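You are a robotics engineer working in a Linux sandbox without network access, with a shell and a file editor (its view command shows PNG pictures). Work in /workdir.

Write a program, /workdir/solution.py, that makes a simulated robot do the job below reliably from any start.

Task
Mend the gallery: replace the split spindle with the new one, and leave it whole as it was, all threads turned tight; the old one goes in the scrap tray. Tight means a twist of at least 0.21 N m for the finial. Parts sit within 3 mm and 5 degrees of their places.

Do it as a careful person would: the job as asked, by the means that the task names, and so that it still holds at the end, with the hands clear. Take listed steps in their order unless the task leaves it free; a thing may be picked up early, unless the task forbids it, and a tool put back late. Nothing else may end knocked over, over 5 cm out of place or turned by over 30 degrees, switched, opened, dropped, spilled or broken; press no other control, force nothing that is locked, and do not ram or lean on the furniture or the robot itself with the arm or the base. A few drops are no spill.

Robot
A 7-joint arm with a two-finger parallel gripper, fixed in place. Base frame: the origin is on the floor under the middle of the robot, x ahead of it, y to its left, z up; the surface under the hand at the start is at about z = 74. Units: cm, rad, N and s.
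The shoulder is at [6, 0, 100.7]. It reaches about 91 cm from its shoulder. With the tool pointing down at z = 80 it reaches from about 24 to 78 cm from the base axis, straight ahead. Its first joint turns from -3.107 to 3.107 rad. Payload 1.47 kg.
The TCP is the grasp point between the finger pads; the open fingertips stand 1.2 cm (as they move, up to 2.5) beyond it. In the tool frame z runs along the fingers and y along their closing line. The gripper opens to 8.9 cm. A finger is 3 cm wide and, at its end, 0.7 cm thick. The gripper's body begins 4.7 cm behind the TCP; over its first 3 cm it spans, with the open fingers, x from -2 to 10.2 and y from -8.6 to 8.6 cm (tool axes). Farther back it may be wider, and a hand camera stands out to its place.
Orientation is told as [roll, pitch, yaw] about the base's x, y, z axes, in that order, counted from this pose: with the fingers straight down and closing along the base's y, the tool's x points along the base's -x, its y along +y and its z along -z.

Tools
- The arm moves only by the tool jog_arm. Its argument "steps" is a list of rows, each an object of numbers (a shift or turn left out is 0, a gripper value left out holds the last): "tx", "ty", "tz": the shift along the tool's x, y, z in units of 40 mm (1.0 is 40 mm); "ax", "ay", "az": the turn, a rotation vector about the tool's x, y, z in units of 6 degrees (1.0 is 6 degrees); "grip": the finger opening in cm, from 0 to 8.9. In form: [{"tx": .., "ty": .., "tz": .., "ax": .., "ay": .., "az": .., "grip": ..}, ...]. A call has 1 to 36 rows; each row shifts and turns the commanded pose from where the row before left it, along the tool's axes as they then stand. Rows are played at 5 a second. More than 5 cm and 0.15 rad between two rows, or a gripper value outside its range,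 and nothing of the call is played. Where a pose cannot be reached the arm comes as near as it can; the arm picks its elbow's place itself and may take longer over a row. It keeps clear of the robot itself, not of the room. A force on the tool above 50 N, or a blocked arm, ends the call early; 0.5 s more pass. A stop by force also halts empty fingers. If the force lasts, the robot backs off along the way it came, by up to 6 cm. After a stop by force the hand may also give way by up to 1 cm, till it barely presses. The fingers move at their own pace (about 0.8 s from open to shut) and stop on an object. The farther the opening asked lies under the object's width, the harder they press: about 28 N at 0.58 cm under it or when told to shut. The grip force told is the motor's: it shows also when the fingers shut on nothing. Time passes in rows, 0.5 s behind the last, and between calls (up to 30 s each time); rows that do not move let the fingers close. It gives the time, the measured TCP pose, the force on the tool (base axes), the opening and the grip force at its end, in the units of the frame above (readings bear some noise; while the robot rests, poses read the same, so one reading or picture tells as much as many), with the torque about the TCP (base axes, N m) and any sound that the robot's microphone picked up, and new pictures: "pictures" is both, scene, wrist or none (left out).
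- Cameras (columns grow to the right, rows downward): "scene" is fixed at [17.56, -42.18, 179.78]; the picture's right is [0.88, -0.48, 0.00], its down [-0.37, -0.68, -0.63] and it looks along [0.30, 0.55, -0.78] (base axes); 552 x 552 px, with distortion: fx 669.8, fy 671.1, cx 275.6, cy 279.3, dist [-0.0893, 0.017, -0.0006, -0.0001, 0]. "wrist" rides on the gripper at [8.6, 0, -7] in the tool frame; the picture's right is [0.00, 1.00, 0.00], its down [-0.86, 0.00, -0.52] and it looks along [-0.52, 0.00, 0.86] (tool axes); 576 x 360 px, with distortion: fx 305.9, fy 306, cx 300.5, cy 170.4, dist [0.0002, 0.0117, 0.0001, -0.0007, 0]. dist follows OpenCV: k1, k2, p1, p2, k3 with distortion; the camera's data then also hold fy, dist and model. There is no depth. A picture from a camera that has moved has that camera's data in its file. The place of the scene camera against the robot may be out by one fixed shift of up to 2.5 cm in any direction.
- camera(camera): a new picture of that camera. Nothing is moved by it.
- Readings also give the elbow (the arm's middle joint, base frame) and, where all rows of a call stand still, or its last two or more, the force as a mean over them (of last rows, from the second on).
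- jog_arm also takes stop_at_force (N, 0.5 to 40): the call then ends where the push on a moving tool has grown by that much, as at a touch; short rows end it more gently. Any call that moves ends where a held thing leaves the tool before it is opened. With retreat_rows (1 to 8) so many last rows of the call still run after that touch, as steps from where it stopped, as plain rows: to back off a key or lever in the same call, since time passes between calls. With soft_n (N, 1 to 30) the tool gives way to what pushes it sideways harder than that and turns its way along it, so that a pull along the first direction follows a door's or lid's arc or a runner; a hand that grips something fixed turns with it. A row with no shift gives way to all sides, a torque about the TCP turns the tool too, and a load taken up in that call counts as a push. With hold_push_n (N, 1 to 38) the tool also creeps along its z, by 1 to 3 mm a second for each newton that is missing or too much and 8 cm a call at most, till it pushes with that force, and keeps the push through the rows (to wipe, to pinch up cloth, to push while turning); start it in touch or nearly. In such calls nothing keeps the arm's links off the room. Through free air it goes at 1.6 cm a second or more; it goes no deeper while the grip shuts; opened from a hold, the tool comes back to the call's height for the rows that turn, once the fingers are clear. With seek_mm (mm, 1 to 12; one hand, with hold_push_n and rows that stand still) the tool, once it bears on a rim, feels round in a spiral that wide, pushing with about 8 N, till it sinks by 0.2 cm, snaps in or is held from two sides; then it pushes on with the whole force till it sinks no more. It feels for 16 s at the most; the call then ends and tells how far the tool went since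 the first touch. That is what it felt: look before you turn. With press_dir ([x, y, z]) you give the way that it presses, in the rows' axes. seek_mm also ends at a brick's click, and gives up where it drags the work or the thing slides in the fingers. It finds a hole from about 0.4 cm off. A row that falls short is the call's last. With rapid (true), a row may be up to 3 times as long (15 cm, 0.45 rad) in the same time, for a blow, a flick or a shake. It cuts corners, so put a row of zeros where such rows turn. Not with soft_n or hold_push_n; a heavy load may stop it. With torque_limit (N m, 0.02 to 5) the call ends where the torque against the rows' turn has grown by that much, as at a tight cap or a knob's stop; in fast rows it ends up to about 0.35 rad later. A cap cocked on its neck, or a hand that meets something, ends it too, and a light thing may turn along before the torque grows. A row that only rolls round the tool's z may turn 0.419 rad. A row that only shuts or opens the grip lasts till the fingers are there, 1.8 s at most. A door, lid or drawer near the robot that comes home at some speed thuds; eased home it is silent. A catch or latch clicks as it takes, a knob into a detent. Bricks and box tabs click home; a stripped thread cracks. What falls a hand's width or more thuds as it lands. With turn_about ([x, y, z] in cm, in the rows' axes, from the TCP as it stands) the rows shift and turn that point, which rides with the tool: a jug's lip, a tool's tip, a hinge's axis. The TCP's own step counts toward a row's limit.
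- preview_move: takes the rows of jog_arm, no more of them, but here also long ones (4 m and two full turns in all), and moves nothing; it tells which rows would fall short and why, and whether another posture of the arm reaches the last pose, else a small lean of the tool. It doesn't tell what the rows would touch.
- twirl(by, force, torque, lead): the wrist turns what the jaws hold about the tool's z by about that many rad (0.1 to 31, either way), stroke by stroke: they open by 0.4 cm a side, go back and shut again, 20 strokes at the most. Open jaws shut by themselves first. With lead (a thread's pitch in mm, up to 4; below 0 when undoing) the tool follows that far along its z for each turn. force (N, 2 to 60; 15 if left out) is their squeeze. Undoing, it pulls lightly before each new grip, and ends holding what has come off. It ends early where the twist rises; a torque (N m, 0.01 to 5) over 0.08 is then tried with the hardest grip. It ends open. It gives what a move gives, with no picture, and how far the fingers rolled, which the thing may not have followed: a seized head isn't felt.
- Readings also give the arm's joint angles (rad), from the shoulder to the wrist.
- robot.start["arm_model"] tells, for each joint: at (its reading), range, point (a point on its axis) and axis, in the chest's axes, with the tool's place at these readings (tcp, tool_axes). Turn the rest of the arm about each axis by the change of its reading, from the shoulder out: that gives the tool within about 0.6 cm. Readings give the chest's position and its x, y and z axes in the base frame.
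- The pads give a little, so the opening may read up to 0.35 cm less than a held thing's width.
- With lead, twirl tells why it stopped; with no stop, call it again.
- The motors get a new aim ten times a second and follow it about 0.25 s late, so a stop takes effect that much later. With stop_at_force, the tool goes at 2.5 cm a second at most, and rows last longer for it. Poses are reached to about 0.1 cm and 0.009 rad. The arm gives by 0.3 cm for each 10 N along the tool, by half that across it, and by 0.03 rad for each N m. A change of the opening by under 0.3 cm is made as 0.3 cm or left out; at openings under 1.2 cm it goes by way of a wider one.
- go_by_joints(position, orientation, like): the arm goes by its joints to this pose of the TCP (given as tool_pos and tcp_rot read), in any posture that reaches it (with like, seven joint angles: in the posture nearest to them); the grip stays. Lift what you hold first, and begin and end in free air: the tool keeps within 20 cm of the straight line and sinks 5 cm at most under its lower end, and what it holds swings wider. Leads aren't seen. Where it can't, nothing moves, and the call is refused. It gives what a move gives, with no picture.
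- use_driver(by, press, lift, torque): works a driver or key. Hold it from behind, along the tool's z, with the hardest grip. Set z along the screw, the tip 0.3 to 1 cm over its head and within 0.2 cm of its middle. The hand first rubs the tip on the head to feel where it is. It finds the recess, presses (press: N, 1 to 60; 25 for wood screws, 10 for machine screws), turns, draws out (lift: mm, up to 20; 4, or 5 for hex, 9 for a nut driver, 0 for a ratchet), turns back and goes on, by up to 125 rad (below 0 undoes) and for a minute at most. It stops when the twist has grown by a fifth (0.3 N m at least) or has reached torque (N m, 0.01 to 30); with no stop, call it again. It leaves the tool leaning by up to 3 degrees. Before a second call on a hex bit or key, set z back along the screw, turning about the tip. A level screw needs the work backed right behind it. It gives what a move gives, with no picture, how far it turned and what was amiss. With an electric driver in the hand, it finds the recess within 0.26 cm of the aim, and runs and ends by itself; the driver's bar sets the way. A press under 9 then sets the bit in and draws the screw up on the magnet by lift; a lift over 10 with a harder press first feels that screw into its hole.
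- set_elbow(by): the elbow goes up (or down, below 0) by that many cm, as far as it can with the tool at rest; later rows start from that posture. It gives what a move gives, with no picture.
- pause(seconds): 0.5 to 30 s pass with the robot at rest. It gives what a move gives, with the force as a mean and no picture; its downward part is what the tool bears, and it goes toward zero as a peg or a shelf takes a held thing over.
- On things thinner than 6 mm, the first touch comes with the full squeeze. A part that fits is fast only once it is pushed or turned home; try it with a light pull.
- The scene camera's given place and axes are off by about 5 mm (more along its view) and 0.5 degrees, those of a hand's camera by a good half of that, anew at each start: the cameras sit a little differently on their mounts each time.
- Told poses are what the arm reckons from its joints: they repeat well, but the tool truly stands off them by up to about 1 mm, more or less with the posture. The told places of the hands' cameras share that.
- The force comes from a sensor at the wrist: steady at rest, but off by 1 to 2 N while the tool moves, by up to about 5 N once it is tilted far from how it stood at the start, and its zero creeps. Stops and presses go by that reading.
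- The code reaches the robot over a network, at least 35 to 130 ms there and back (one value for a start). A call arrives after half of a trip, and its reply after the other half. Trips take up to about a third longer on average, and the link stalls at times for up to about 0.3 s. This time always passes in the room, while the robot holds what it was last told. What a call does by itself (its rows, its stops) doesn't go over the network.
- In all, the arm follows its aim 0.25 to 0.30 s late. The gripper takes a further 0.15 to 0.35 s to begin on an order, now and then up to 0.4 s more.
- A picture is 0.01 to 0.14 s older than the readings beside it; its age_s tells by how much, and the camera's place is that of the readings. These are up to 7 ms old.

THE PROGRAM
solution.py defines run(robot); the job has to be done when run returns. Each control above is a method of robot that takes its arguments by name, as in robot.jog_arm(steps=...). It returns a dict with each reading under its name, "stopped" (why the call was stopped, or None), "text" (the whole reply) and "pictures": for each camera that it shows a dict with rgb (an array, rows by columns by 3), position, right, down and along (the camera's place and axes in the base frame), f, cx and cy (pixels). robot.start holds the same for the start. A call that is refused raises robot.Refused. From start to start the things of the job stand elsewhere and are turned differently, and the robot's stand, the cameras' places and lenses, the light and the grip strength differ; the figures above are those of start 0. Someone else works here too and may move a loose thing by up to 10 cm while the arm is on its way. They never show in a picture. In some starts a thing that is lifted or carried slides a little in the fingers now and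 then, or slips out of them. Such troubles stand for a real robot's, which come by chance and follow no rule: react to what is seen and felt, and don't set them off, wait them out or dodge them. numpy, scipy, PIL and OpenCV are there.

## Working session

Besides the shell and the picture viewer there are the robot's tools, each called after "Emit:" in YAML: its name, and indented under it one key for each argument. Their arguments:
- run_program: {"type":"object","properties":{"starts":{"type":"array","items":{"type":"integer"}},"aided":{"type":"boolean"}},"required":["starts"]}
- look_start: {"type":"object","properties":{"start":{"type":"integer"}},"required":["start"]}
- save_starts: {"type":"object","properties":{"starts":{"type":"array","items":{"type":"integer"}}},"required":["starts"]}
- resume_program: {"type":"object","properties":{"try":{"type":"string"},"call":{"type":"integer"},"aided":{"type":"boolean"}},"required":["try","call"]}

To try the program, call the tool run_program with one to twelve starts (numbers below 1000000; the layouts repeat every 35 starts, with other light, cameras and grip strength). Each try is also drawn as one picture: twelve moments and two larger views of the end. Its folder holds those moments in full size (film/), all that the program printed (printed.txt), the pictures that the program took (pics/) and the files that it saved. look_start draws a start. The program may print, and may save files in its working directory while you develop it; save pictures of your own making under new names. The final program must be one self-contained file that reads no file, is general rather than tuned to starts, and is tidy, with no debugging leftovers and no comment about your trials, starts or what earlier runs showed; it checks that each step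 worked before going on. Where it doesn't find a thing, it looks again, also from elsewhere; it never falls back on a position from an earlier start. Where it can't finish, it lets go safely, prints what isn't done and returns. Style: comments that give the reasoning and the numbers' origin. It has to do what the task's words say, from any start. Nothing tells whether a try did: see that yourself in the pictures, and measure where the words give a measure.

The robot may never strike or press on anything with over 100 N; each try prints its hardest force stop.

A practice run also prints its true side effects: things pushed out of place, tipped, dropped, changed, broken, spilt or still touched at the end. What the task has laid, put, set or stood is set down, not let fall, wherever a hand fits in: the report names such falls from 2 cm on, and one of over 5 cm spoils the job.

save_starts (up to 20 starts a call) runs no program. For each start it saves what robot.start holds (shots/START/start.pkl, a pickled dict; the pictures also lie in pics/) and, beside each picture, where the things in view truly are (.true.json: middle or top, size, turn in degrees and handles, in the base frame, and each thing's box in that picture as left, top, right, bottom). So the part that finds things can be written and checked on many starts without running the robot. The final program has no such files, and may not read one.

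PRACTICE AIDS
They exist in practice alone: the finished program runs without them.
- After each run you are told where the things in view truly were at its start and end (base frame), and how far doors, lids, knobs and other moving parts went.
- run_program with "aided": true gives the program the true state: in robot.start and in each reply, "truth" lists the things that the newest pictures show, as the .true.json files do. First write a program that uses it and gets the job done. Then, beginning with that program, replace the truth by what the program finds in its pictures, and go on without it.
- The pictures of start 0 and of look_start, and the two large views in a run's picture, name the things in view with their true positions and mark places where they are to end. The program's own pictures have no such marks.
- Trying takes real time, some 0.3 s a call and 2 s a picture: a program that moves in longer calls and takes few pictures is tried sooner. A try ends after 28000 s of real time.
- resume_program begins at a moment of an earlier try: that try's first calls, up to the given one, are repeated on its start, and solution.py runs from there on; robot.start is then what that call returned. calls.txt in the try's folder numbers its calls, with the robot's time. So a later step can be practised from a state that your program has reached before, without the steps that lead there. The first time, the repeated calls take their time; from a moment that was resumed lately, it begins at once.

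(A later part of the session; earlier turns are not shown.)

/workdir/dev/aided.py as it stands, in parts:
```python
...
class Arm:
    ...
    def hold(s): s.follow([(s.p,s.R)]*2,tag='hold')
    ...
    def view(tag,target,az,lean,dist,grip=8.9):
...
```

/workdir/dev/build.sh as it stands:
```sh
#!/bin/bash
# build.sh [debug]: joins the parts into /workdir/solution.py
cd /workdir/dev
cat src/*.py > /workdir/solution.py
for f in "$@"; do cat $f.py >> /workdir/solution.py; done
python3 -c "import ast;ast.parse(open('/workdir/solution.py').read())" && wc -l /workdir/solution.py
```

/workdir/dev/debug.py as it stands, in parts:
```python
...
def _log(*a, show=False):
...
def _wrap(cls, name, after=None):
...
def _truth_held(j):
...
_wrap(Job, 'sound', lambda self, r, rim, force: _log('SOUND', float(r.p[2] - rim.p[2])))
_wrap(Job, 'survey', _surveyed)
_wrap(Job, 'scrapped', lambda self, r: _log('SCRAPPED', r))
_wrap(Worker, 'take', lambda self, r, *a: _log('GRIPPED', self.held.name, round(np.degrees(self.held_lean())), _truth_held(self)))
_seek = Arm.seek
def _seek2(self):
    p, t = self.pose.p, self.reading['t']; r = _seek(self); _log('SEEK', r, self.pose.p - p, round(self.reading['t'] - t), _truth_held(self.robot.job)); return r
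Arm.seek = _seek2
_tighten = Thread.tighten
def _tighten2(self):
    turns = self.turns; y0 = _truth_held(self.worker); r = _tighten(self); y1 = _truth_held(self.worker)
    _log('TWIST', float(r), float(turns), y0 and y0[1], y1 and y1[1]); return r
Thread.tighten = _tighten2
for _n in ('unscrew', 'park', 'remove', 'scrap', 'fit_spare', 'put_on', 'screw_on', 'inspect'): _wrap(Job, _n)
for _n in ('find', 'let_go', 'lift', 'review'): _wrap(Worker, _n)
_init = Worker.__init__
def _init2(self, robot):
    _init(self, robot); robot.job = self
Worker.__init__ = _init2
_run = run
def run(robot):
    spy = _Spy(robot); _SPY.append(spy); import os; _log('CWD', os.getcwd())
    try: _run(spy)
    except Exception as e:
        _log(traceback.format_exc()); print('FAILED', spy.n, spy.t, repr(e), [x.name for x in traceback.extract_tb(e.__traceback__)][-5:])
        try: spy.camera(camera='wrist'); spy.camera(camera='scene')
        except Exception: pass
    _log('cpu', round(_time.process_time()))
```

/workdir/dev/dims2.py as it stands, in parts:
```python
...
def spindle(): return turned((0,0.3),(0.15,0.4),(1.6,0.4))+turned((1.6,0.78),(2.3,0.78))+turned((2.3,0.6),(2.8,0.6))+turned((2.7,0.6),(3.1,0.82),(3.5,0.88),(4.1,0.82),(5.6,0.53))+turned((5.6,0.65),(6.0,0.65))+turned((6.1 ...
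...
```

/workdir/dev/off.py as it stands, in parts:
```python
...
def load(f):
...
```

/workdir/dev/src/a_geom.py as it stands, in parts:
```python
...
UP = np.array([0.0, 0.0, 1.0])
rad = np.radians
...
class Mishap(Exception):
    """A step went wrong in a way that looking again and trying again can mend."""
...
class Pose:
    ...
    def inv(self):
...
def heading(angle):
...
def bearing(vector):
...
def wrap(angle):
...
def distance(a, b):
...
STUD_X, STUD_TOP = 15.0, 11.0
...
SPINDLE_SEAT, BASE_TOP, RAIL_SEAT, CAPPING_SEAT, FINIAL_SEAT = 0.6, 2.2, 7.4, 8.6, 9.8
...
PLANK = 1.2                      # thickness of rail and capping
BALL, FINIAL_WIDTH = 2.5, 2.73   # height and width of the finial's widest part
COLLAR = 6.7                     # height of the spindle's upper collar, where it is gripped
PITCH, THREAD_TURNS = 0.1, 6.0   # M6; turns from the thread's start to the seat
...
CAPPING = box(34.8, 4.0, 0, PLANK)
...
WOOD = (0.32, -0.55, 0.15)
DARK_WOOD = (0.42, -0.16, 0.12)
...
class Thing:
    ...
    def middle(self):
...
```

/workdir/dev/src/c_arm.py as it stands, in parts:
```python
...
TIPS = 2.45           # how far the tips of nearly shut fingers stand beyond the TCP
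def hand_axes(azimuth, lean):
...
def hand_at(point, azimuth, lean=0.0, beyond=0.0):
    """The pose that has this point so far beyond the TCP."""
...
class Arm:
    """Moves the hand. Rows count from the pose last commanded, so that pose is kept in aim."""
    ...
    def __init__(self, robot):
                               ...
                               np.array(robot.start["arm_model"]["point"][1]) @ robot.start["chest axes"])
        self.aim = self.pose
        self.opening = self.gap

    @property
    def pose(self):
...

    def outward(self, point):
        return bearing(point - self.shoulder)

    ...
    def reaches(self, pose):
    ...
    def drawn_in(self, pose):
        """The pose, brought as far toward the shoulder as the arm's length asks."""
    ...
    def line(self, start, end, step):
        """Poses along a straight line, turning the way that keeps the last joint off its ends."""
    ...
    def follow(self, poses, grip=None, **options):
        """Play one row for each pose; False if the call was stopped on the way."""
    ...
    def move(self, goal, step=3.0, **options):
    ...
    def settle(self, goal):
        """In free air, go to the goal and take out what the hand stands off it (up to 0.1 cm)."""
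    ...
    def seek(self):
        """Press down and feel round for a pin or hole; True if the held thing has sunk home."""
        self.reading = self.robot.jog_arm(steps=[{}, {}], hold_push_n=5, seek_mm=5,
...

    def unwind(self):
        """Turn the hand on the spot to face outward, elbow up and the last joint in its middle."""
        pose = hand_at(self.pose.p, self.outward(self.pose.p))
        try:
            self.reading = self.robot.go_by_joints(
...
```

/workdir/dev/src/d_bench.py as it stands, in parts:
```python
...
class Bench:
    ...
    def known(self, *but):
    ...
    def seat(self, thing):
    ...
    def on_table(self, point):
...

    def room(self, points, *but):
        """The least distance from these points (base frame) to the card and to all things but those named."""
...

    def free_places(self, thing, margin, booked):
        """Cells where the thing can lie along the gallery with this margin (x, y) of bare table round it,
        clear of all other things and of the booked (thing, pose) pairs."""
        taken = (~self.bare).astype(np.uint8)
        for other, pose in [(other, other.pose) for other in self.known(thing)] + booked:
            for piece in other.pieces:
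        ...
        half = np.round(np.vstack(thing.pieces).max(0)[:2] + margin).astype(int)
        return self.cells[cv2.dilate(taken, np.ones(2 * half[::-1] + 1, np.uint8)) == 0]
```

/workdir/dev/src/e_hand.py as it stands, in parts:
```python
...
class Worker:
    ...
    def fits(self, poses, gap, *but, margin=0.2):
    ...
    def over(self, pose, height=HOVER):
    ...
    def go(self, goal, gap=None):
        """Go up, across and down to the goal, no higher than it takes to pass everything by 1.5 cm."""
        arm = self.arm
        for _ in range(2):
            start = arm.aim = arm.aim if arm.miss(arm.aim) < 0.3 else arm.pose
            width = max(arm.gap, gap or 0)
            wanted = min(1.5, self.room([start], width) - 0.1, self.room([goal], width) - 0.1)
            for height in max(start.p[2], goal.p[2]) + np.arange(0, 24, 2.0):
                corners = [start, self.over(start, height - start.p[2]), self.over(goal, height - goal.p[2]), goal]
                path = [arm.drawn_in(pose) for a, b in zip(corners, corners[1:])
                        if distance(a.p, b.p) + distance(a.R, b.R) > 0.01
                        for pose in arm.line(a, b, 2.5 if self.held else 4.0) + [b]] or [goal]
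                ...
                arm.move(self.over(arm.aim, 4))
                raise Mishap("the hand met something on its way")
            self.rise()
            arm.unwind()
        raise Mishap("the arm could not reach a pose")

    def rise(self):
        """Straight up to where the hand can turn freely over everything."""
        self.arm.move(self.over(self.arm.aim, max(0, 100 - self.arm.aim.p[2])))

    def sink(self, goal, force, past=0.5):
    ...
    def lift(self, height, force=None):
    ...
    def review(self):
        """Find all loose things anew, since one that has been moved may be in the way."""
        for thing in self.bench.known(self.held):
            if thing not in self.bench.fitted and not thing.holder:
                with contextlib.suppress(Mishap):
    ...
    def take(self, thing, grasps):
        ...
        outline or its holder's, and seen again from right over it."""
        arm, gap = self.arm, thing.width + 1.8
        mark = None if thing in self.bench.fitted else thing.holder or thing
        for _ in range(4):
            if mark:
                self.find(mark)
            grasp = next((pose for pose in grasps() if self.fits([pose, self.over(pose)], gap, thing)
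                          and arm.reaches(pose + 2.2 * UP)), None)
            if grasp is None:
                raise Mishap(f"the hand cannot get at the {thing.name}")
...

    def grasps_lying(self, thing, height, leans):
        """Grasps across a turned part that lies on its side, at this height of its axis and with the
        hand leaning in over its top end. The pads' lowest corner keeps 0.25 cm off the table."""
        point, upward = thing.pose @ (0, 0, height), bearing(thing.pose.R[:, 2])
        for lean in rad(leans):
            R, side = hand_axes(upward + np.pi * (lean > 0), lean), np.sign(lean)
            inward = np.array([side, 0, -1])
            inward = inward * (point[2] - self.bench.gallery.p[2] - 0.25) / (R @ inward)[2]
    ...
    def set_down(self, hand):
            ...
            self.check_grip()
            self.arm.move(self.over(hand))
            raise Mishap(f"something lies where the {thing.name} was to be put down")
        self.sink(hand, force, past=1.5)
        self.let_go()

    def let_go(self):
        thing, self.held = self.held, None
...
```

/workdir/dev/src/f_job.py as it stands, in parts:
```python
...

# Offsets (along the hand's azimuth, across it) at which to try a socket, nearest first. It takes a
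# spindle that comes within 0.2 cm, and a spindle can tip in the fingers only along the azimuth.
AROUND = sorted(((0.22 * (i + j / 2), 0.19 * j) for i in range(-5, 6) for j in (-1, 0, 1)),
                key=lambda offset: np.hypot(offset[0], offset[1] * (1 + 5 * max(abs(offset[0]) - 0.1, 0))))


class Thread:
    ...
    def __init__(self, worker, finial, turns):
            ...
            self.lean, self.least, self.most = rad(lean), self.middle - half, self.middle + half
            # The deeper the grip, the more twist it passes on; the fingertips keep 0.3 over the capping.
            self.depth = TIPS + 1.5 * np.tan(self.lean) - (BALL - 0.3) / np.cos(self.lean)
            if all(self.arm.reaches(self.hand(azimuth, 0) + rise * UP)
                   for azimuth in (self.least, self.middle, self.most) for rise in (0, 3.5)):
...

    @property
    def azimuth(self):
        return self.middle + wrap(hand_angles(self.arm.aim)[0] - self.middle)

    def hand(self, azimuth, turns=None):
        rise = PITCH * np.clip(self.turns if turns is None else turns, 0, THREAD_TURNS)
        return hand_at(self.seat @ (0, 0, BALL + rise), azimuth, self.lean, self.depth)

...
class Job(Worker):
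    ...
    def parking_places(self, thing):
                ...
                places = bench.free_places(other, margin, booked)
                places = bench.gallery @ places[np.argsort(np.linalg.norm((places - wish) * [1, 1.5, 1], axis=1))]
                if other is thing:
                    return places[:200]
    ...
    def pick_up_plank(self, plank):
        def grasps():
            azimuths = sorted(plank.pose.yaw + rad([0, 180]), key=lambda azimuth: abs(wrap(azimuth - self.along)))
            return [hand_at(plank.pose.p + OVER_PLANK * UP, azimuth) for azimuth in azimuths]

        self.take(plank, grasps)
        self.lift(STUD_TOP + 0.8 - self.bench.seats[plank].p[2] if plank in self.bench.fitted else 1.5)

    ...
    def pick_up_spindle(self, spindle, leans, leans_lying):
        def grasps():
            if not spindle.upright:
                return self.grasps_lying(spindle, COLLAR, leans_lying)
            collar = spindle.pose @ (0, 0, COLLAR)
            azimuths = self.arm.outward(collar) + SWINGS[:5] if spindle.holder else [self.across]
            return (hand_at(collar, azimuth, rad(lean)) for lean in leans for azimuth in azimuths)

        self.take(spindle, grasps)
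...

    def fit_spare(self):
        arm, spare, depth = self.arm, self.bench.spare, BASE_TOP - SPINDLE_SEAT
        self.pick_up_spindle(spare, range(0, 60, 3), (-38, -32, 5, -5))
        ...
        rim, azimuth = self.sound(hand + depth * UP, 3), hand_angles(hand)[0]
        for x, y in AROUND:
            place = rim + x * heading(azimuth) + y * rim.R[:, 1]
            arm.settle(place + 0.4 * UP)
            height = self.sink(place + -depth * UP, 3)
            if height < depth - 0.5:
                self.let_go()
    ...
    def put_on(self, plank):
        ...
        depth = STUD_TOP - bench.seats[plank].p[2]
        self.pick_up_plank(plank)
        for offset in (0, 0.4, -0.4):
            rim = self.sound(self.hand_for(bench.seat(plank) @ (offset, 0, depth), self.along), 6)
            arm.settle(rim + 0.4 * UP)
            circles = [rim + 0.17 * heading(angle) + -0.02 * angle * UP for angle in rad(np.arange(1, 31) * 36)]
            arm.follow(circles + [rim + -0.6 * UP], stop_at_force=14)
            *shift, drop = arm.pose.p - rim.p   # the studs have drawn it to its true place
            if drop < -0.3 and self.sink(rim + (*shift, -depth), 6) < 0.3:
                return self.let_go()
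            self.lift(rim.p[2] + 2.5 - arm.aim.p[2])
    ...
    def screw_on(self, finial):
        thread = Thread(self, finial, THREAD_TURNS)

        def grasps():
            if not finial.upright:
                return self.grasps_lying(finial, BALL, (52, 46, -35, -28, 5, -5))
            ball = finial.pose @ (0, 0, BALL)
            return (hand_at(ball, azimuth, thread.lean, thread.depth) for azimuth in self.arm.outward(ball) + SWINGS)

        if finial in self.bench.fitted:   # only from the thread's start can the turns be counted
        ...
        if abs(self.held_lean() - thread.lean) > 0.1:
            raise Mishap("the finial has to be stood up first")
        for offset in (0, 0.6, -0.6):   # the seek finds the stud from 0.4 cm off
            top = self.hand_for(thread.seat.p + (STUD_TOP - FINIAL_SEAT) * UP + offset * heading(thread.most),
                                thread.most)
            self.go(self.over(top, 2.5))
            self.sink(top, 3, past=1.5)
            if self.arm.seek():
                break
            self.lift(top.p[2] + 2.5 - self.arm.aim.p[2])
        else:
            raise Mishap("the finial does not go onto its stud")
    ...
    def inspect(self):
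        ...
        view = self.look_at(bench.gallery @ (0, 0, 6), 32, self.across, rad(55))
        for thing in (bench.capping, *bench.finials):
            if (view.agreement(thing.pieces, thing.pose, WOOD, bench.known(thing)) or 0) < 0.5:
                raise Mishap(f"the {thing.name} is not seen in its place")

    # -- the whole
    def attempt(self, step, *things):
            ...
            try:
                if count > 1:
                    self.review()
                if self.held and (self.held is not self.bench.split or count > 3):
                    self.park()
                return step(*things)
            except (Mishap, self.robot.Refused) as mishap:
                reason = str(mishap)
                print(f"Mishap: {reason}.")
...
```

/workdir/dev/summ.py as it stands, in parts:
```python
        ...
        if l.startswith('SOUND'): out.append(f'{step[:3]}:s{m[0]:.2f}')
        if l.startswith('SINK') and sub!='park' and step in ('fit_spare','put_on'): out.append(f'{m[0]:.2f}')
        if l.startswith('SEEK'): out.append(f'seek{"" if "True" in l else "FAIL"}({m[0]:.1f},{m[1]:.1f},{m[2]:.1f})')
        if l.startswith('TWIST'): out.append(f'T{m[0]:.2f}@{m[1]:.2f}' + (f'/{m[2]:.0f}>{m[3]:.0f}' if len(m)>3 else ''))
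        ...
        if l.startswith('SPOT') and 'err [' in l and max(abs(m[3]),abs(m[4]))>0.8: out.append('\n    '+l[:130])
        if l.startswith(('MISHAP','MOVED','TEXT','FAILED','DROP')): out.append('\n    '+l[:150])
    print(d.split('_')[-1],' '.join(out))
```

```bash
cd /workdir/dev; cp -r src src_027; python3 - <<'E'
import re
def sub(f, a, b):
    s = open(f).read(); assert s.count(a) == 1, (f, s.count(a), a); open(f, 'w').write(s.replace(a, b))
C, D, E_, F = 'src/c_arm.py', 'src/d_bench.py', 'src/e_hand.py', 'src/f_job.py'

# --- arm
sub(C, '''    def outward(self, point):''', '''    @property
    def wound_up(self):
        """Near a stretched-out shoulder or wrist the arm may turn joint 3 or 5 half round. It stays
        that way, and then the joints beside them run out of range."""
        return np.abs(self.reading["joint angles"])[[2, 4]].max() > 1.6

    def outward(self, point):''')
sub(C, '''        """Press down and feel round for a pin or hole; True if the held thing has sunk home."""''',
       '''        """Press down and feel round till the held thing sinks onto a pin."""''')
sub(C, '''        self.aim = self.pose
        return "sank" in (self.reading["stopped"] or "")
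''', '''        self.aim = self.pose
''')
sub(C, '''        pose = hand_at(self.pose.p, self.outward(self.pose.p))
''', '''        pose = self.drawn_in(hand_at(self.pose.p, self.outward(self.pose.p)))
''')

# --- bench
sub(D, '''    def room(self, points, *but):''', '''    def shun(self, point):
        """Note that the table is not bare at this point."""
        self.bare &= np.linalg.norm(self.gallery @ self.cells - self.on_table(point), axis=2) > 2

    def room(self, points, *but):''')
sub(D, '''    def free_places(self, thing, margin, booked):
        """Cells where the thing can lie along the gallery with this margin (x, y) of bare table round it,
        clear of all other things and of the booked (thing, pose) pairs."""''',
'''    def free_places(self, thing, margin, booked=()):
        """Places where the thing can lie along the gallery with this margin (x, y) of bare table round
        it, clear of all other things and of the booked (thing, pose) pairs."""''')
sub(D, '''[(other, other.pose) for other in self.known(thing)] + booked:''', '''[*((other, other.pose) for other in self.known(thing)), *booked]:''')
sub(D, '''        return self.cells[cv2.dilate(''', '''        return self.gallery @ self.cells[cv2.dilate(''')

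# --- hand
sub(E_, '''        arm = self.arm
        for _ in range(2):
            start = arm.aim''', '''        arm = self.arm
        for again in (False, True):
            if again or arm.wound_up and not self.held:
                self.rise()
                arm.unwind()
            start = arm.aim''')
sub(E_, '''                raise Mishap("the hand met something on its way")
            self.rise()
            arm.unwind()
''', '''                raise Mishap("the hand met something on its way")
''')
sub(E_, '''        """Straight up to where the hand can turn freely over everything."""
        self.arm.move(self.over(self.arm.aim, max(0, 100 - self.arm.aim.p[2])))''',
'''        """Up to where the hand can swing freely: the card's top is at 100.5, and a swing may dip by 5."""
        self.arm.move(self.over(self.arm.aim, max(0, 108 - self.arm.aim.p[2])))''')
sub(E_, '''        for thing in self.bench.known(self.held):
            if thing not in''', '''        for thing in self.bench.known():
            if thing not in''')
sub(E_, '''        arm, gap = self.arm, thing.width + 1.8
        mark = None if thing in self.bench.fitted else thing.holder or thing
        for _ in range(4):
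            if mark:
                self.find(mark)
            grasp = next((pose for pose in grasps() if self.fits([pose, self.over(pose)], gap, thing)
                          and arm.reaches(pose + 2.2 * UP)), None)
''', '''        arm = self.arm
        mark = None if thing in self.bench.fitted else thing.holder or thing
        for _ in range(4):
            if mark:
                self.find(mark)
            grasp, gap = next(((pose, gap) for gap in thing.width + np.array([1.8, 0.9]) for pose in grasps()
                               if arm.reaches(pose + 2.2 * UP) and self.fits([pose, self.over(pose)], gap, thing)),
                              (None, None))
''')
sub(E_, '''    def grasps_lying(self, thing, height, leans):
        """Grasps across a turned part that lies on its side, at this height of its axis and with the
        hand leaning in over its top end. The pads' lowest corner keeps 0.25 cm off the table."""
        point, upward = thing.pose @ (0, 0, height), bearing(thing.pose.R[:, 2])
        for lean in rad(leans):
            R, side = hand_axes(upward + np.pi * (lean > 0), lean), np.sign(lean)
''', '''    def grasps_lying(self, point, axis, leans):
        """Grasps across a thing that lies on the table, at this point of its axis and with the hand
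        leaning in from where the axis points. The pads' lowest corner keeps 0.25 cm off the table."""
        for lean in rad(leans):
            R, side = hand_axes(bearing(axis) + np.pi * (lean > 0), lean), np.sign(lean)
''')
sub(E_, '''            self.arm.move(self.over(hand))
            raise Mishap(f"something lies''', '''            self.arm.move(self.over(hand))
            self.bench.shun(hand @ self.hold @ thing.middle)
            raise Mishap(f"something lies''')
sub(E_, '''    def let_go(self):''', '''    def drag(self, grasps):
        """Draw the held thing along the table till one of these other grasps of it has room, and let go."""
        thing, start = self.held, self.arm.aim
        shifts = sorted(self.bench.free_places(thing, (1, 1)) - thing.pose.p, key=np.linalg.norm)
        for shift in shifts[:200]:
            if any(self.fits([grasp + shift], thing.width + 1.8, thing, margin=1) for grasp in grasps) \\
                    and self.fits(self.arm.line(start, start + shift, 1.5), thing.width):
                self.arm.move(start + shift, step=0.5, stop_at_force=8)
                break
        self.let_go()

    def let_go(self):''')

# --- job
sub(F, '''# Offsets (along the hand's azimuth, across it) at which to try a socket, nearest first. It takes a
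# spindle that comes within 0.2 cm, and a spindle can tip in the fingers only along the azimuth.
AROUND = sorted(((0.22 * (i + j / 2), 0.19 * j) for i in range(-5, 6) for j in (-1, 0, 1)),
                key=lambda offset: np.hypot(offset[0], offset[1] * (1 + 5 * max(abs(offset[0]) - 0.1, 0))))

''', '''# Offsets (along the hand's azimuth, across it) at which to try a socket, the likeliest first. One try
# covers 0.2 by 0.4 cm, and a spindle can tip in the fingers only along the azimuth.
AROUND = sorted([(0.15 * i, 0) for i in range(-7, 8)] + [(0.15 * i, y) for i in range(-2, 3) for y in (-0.3, 0.3)],
                key=lambda offset: abs(offset[0]) + 2 * abs(offset[1]))


def finial_grasp(foot, azimuth, lean):
    """The deeper the grip, the more twist it passes on; the fingertips keep 0.3 over the finial's foot."""
    return hand_at(foot + BALL * UP, azimuth, lean, TIPS + 1.5 * np.tan(lean) - (BALL - 0.3) / np.cos(lean))

''')
sub(F, '''            # The deeper the grip, the more twist it passes on; the fingertips keep 0.3 over the capping.
            self.depth = TIPS + 1.5 * np.tan(self.lean) - (BALL - 0.3) / np.cos(self.lean)
''', '')
sub(F, '''        return hand_at(self.seat @ (0, 0, BALL + rise), azimuth, self.lean, self.depth)''',
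       '''        return finial_grasp(self.seat.p + rise * UP, azimuth, self.lean)''')
sub(F, '''                places = bench.gallery @ places[np.argsort(np.linalg.norm((places - wish) * [1, 1.5, 1], axis=1))]
''', '''                off_wish = np.linalg.norm((bench.gallery.inv() @ places - wish) * [1, 1.5, 1], axis=1)
                # Within 60 cm of the shoulder's axis the hand can take a thing at any lean.
                too_far = np.maximum(np.linalg.norm((places - self.arm.shoulder)[:, :2], axis=1) - 60, 0)
                places = places[np.argsort(off_wish + (1 if other in bench.planks else 4) * too_far)]
''')
sub(F, '''        def grasps():
            azimuths = sorted(plank.pose.yaw + rad([0, 180]), key=lambda azimuth: abs(wrap(azimuth - self.along)))
            return [hand_at(plank.pose.p + OVER_PLANK * UP, azimuth) for azimuth in azimuths]

        self.take(plank, grasps)
''', '''        """A plank balances only when held by its middle. Where the hand has no room there, as close
        to the gallery, the plank is first drawn clear by an end."""
        def middles():
            azimuths = sorted(plank.pose.yaw + rad([0, 180]), key=lambda azimuth: abs(wrap(azimuth - self.along)))
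            return [hand_at(plank.pose.p + OVER_PLANK * UP, azimuth) for azimuth in azimuths]

        def ends():
            for lean, side in itertools.product((5, 30, 46, -5, -30), (1, -1)):
                yield from self.grasps_lying(plank.pose @ (side * 15.8, 0, PLANK / 2), side * plank.pose.R[:, 0], [lean])

        self.take(plank, middles if plank in self.bench.fitted else lambda: itertools.chain(middles(), ends()))
        if np.linalg.norm(self.hold.p) > 10:
            self.drag(middles())
            raise Mishap(f"the {plank.name} lay too close to something")
''')
sub(F, '''            if not spindle.upright:
                return self.grasps_lying(spindle, COLLAR, leans_lying)
            collar = spindle.pose @ (0, 0, COLLAR)
''', '''            collar = spindle.pose @ (0, 0, COLLAR)
            if not spindle.upright:
                return self.grasps_lying(collar, spindle.pose.R[:, 2], leans_lying)
''')
sub(F, '''    def fit_spare(self):
        arm, spare, depth''', '''    def work_in(self, rim, path, force, depth):
        """From over the rim follow the path, given as shifts from it. If the held thing has then entered,
        it has been drawn to its true place and goes straight down. Gives its height over the seat."""
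        self.arm.settle(rim + 0.4 * UP)
        self.arm.follow([rim + shift for shift in path], stop_at_force=force)
        self.check_grip()
        x, y, z = self.arm.pose.p - rim.p
        return self.sink(rim + (x, y, -depth), 6) if z < path[-1][2] / 2 else depth + z

    def fit_spare(self):
        """The socket takes the spindle only from 0.1 cm off, so it comes down swaying from side to side.
        Swaying along the azimuth as well would tip it in the fingers."""
        arm, spare, depth''')
sub(F, '''        for x, y in AROUND:
            place = rim + x * heading(azimuth) + y * rim.R[:, 1]
            arm.settle(place + 0.4 * UP)
            height = self.sink(place + -depth * UP, 3)
''', '''        sway = [0.17 * np.sin(angle) * rim.R[:, 1] + (0.05 - 0.025 * angle) * UP
                for angle in rad(np.arange(1, 33) * 45)] + [-0.7 * UP]
        for x, y in AROUND:
            place = rim + x * heading(azimuth) + y * rim.R[:, 1]
            height = self.work_in(place, sway, 7, depth)
''')
sub(F, '''        self.pick_up_plank(plank)
        for offset in (0, 0.4, -0.4):''', '''        circles = [0.17 * heading(angle) - 0.02 * angle * UP for angle in rad(np.arange(1, 31) * 36)] + [-0.6 * UP]
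        self.pick_up_plank(plank)
        for offset in (0, 0.4, -0.4):''')
sub(F, '''            arm.settle(rim + 0.4 * UP)
            circles = [rim + 0.17 * heading(angle) + -0.02 * angle * UP for angle in rad(np.arange(1, 31) * 36)]
            arm.follow(circles + [rim + -0.6 * UP], stop_at_force=14)
            *shift, drop = arm.pose.p - rim.p   # the studs have drawn it to its true place
            if drop < -0.3 and self.sink(rim + (*shift, -depth), 6) < 0.3:
''', '''            if self.work_in(rim, circles, 14, depth) < 0.3:
''')
sub(F, '''        thread = Thread(self, finial, THREAD_TURNS)

        def grasps():
            if not finial.upright:
                return self.grasps_lying(finial, BALL, (52, 46, -35, -28, 5, -5))
            ball = finial.pose @ (0, 0, BALL)
            return (hand_at(ball, azimuth, thread.lean, thread.depth) for azimuth in self.arm.outward(ball) + SWINGS)
''', '''        arm, thread = self.arm, Thread(self, finial, THREAD_TURNS)
        depth = STUD_TOP - FINIAL_SEAT - THREAD_TURNS * PITCH   # how far it slips on before the thread begins

        def grasps():
            if not finial.upright:
                return self.grasps_lying(finial.pose @ (0, 0, BALL), finial.pose.R[:, 2], (52, 46, -35, -28, 5, -5))
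            return (finial_grasp(finial.pose.p, azimuth, lean) for lean in (thread.lean, *rad([0, 20, 35, 50]))
                    for azimuth in arm.outward(finial.pose.p) + SWINGS)
''')
sub(F, '''            raise Mishap("the finial has to be stood up first")''', '''            raise Mishap("the finial has to be gripped another way")''')
sub(F, '''            top = self.hand_for(thread.seat.p + (STUD_TOP - FINIAL_SEAT) * UP + offset * heading(thread.most),
                                thread.most)
            self.go(self.over(top, 2.5))
            self.sink(top, 3, past=1.5)
            if self.arm.seek():
                break
            self.lift(top.p[2] + 2.5 - self.arm.aim.p[2])
''', '''            top = thread.seat.p + (STUD_TOP - FINIAL_SEAT) * UP + offset * heading(thread.most)
            rim = self.sound(self.hand_for(top, thread.most), 3)
            arm.settle(rim + 0.4 * UP)
            if self.sink(rim + -depth * UP, 3) > depth / 2:
                arm.seek()
            if arm.pose.p[2] < rim.p[2] - depth / 2:
                break
            self.lift(rim.p[2] + 2.5 - arm.aim.p[2])
''')
sub(F, '''        for thing in (bench.capping, *bench.finials):
            if (view.agreement(thing.pieces, thing.pose, WOOD, bench.known(thing)) or 0) < 0.5:
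                raise Mishap(f"the {thing.name} is not seen in its place")
''', '''        if (view.agreement(CAPPING, bench.capping.pose, WOOD, bench.known(bench.capping)) or 0) < 0.7:
            raise Mishap("the capping is not seen in its place")
        for finial in bench.finials:   # the tray or the block may stand behind it, so its colour tells
            if view.mask(DARK_WOOD)[view.cover([finial]) & ~view.cover([bench.capping])].mean() < 0.5:
                raise Mishap("a finial is not seen in its place")
''')
sub(F, '''                if count > 1:
                    self.review()
                if self.held and (self.held is not self.bench.split or count > 3):
                    self.park()
''', '''                if self.held and (self.held is not self.bench.split or count > 3):
                    self.park()
                if count > 1 and not self.held:
                    self.review()
''')
E
./build.sh; cat > /tmp/t1.py <<'E'
import sys; sys.path.insert(0,'/workdir/dev')
from off import *
for s in (6,11,13,20,22,25,27,30):
    d,v,b=load(f'/workdir/runs/027_start{s}/v*_inspect.pkl')
    print(s,[(int((m:=v.cover([f])&~v.cover([b.capping])).sum()),round(v.mask(DARK_WOOD)[m].mean(),2), round(v.mask(WOOD)[m].mean(),2)) for f in b.finials])
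E
python3 /tmp/t1.py
```

```text
1360 /workdir/solution.py
6 [(447, np.float64(0.75), np.float64(0.97)), (433, np.float64(0.66), np.float64(0.9))]
11 [(435, np.float64(0.76), np.float64(0.96)), (424, np.float64(0.73), np.float64(0.94))]
13 [(402, np.float64(0.78), np.float64(0.99)), (413, np.float64(0.71), np.float64(0.9))]
20 [(432, np.float64(0.79), np.float64(0.98)), (446, np.float64(0.9), np.float64(0.99))]
22 [(443, np.float64(0.8), np.float64(0.97)), (454, np.float64(0.66), np.float64(0.85))]
25 [(396, np.float64(0.73), np.float64(0.95)), (399, np.float64(0.68), np.float64(0.85))]
27 [(434, np.float64(0.68), np.float64(0.96)), (440, np.float64(0.77), np.float64(0.88))]
30 [(429, np.float64(0.8), np.float64(0.98)), (433, np.float64(0.82), np.float64(1.0))]
```

```bash
cd /workdir/dev; python3 - <<'E'
def sub(f, a, b):
    s = open(f).read(); assert s.count(a) == 1, (f, s.count(a), a); open(f, 'w').write(s.replace(a, b))
sub('src/f_job.py', '''        for finial in bench.finials:   # the tray or the block may stand behind it, so its colour tells
            if view.mask(DARK_WOOD)[view.cover([finial]) & ~view.cover([bench.capping])].mean() < 0.5:''',
'''        # The tray or the block may stand behind a finial, so its colour tells; that holds on two thirds of it.
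        for finial in bench.finials:
            top = view.cover([finial]) & ~view.cover([bench.capping])
            if (view.mask(DARK_WOOD) & top).sum() <= top.sum() / 3:''')
sub('debug.py', '''r = _seek(self); _log('SEEK', r,''', '''r = _seek(self); _log('SEEK', 'sank' in (self.reading['stopped'] or ''),''')
sub('debug.py', '''_wrap(Job, 'survey', _surveyed)''', '''_wrap(Job, 'survey', _surveyed)
_wrap(Job, 'work_in', lambda self, r, *a: _log('WORKIN', float(r), _truth_held(self)))
_wrap(Worker, 'drag', lambda self, r, *a: _log('DRAG', self.arm.pose.p))
_unwind = Arm.unwind
def _unwind2(self):
    _log('UNWIND', self.robot.job.held and self.robot.job.held.name); _unwind(self)
Arm.unwind = _unwind2
# simulated slips: start // 1000 picks (thing, how many carries of it before, cm carried level)
import os as _os
_PLANS = {1: ('finial', 0, 7), 2: ('split spindle', 0, 9), 3: ('new spindle', 0, 4), 4: ('capping', 0, 3), 5: ('top rail', 1, 7),
          6: ('finial', 2, 5), 7: ('finial', 1, 2.5), 8: ('capping', 1, 14), 9: ('new spindle', 0, 15), 10: ('top rail', 0, 5), 11: ('split spindle', 0, 3)}
try: _PLAN = _PLANS.get(int(_os.getcwd().split('start')[-1]) // 1000)
except ValueError: _PLAN = None
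_CARRIES = [0]
_follow = Arm.follow
def _follow2(self, poses, grip=None, **k):
    j = self.robot.job
    if _PLAN and j.held and j.held.name == _PLAN[0] and traceback.extract_stack()[-2].name == 'go' and distance(poses[-1].p[:2], self.aim.p[:2]) > 6:
        _CARRIES[0] += 1
        if _CARRIES[0] == _PLAN[1] + 1:
            n = next((i for i, p in enumerate(poses) if distance(p.p[:2], self.aim.p[:2]) >= _PLAN[2]), len(poses) - 1)
            _follow(self, poses[:n + 1])
            self.robot.jog_arm(steps=[{'grip': j.held.width + 1.0}], pictures='none')
            self.reading = self.robot.jog_arm(steps=[{'grip': 0}], pictures='none')
            _log('DROP', j.held.name, self.pose.p, show=True)
            return False
    return _follow(self, poses, grip, **k)
Arm.follow = _follow2''')
sub('summ.py', '''        if l.startswith('SINK') and sub!='park' and step in ('fit_spare','put_on'): out.append(f'{m[0]:.2f}')
''', '''        if l.startswith('WORKIN'): out.append(f'{m[0]:.2f}')
        if l.startswith('UNWIND'): out.append('U' if 'None' in l else 'U!held')
''')
sub('summ.py', "'FAILED','DROP'", "'FAILED','DROP','DRAG'")
E
./build.sh debug
```

```text
1496 /workdir/solution.py
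```

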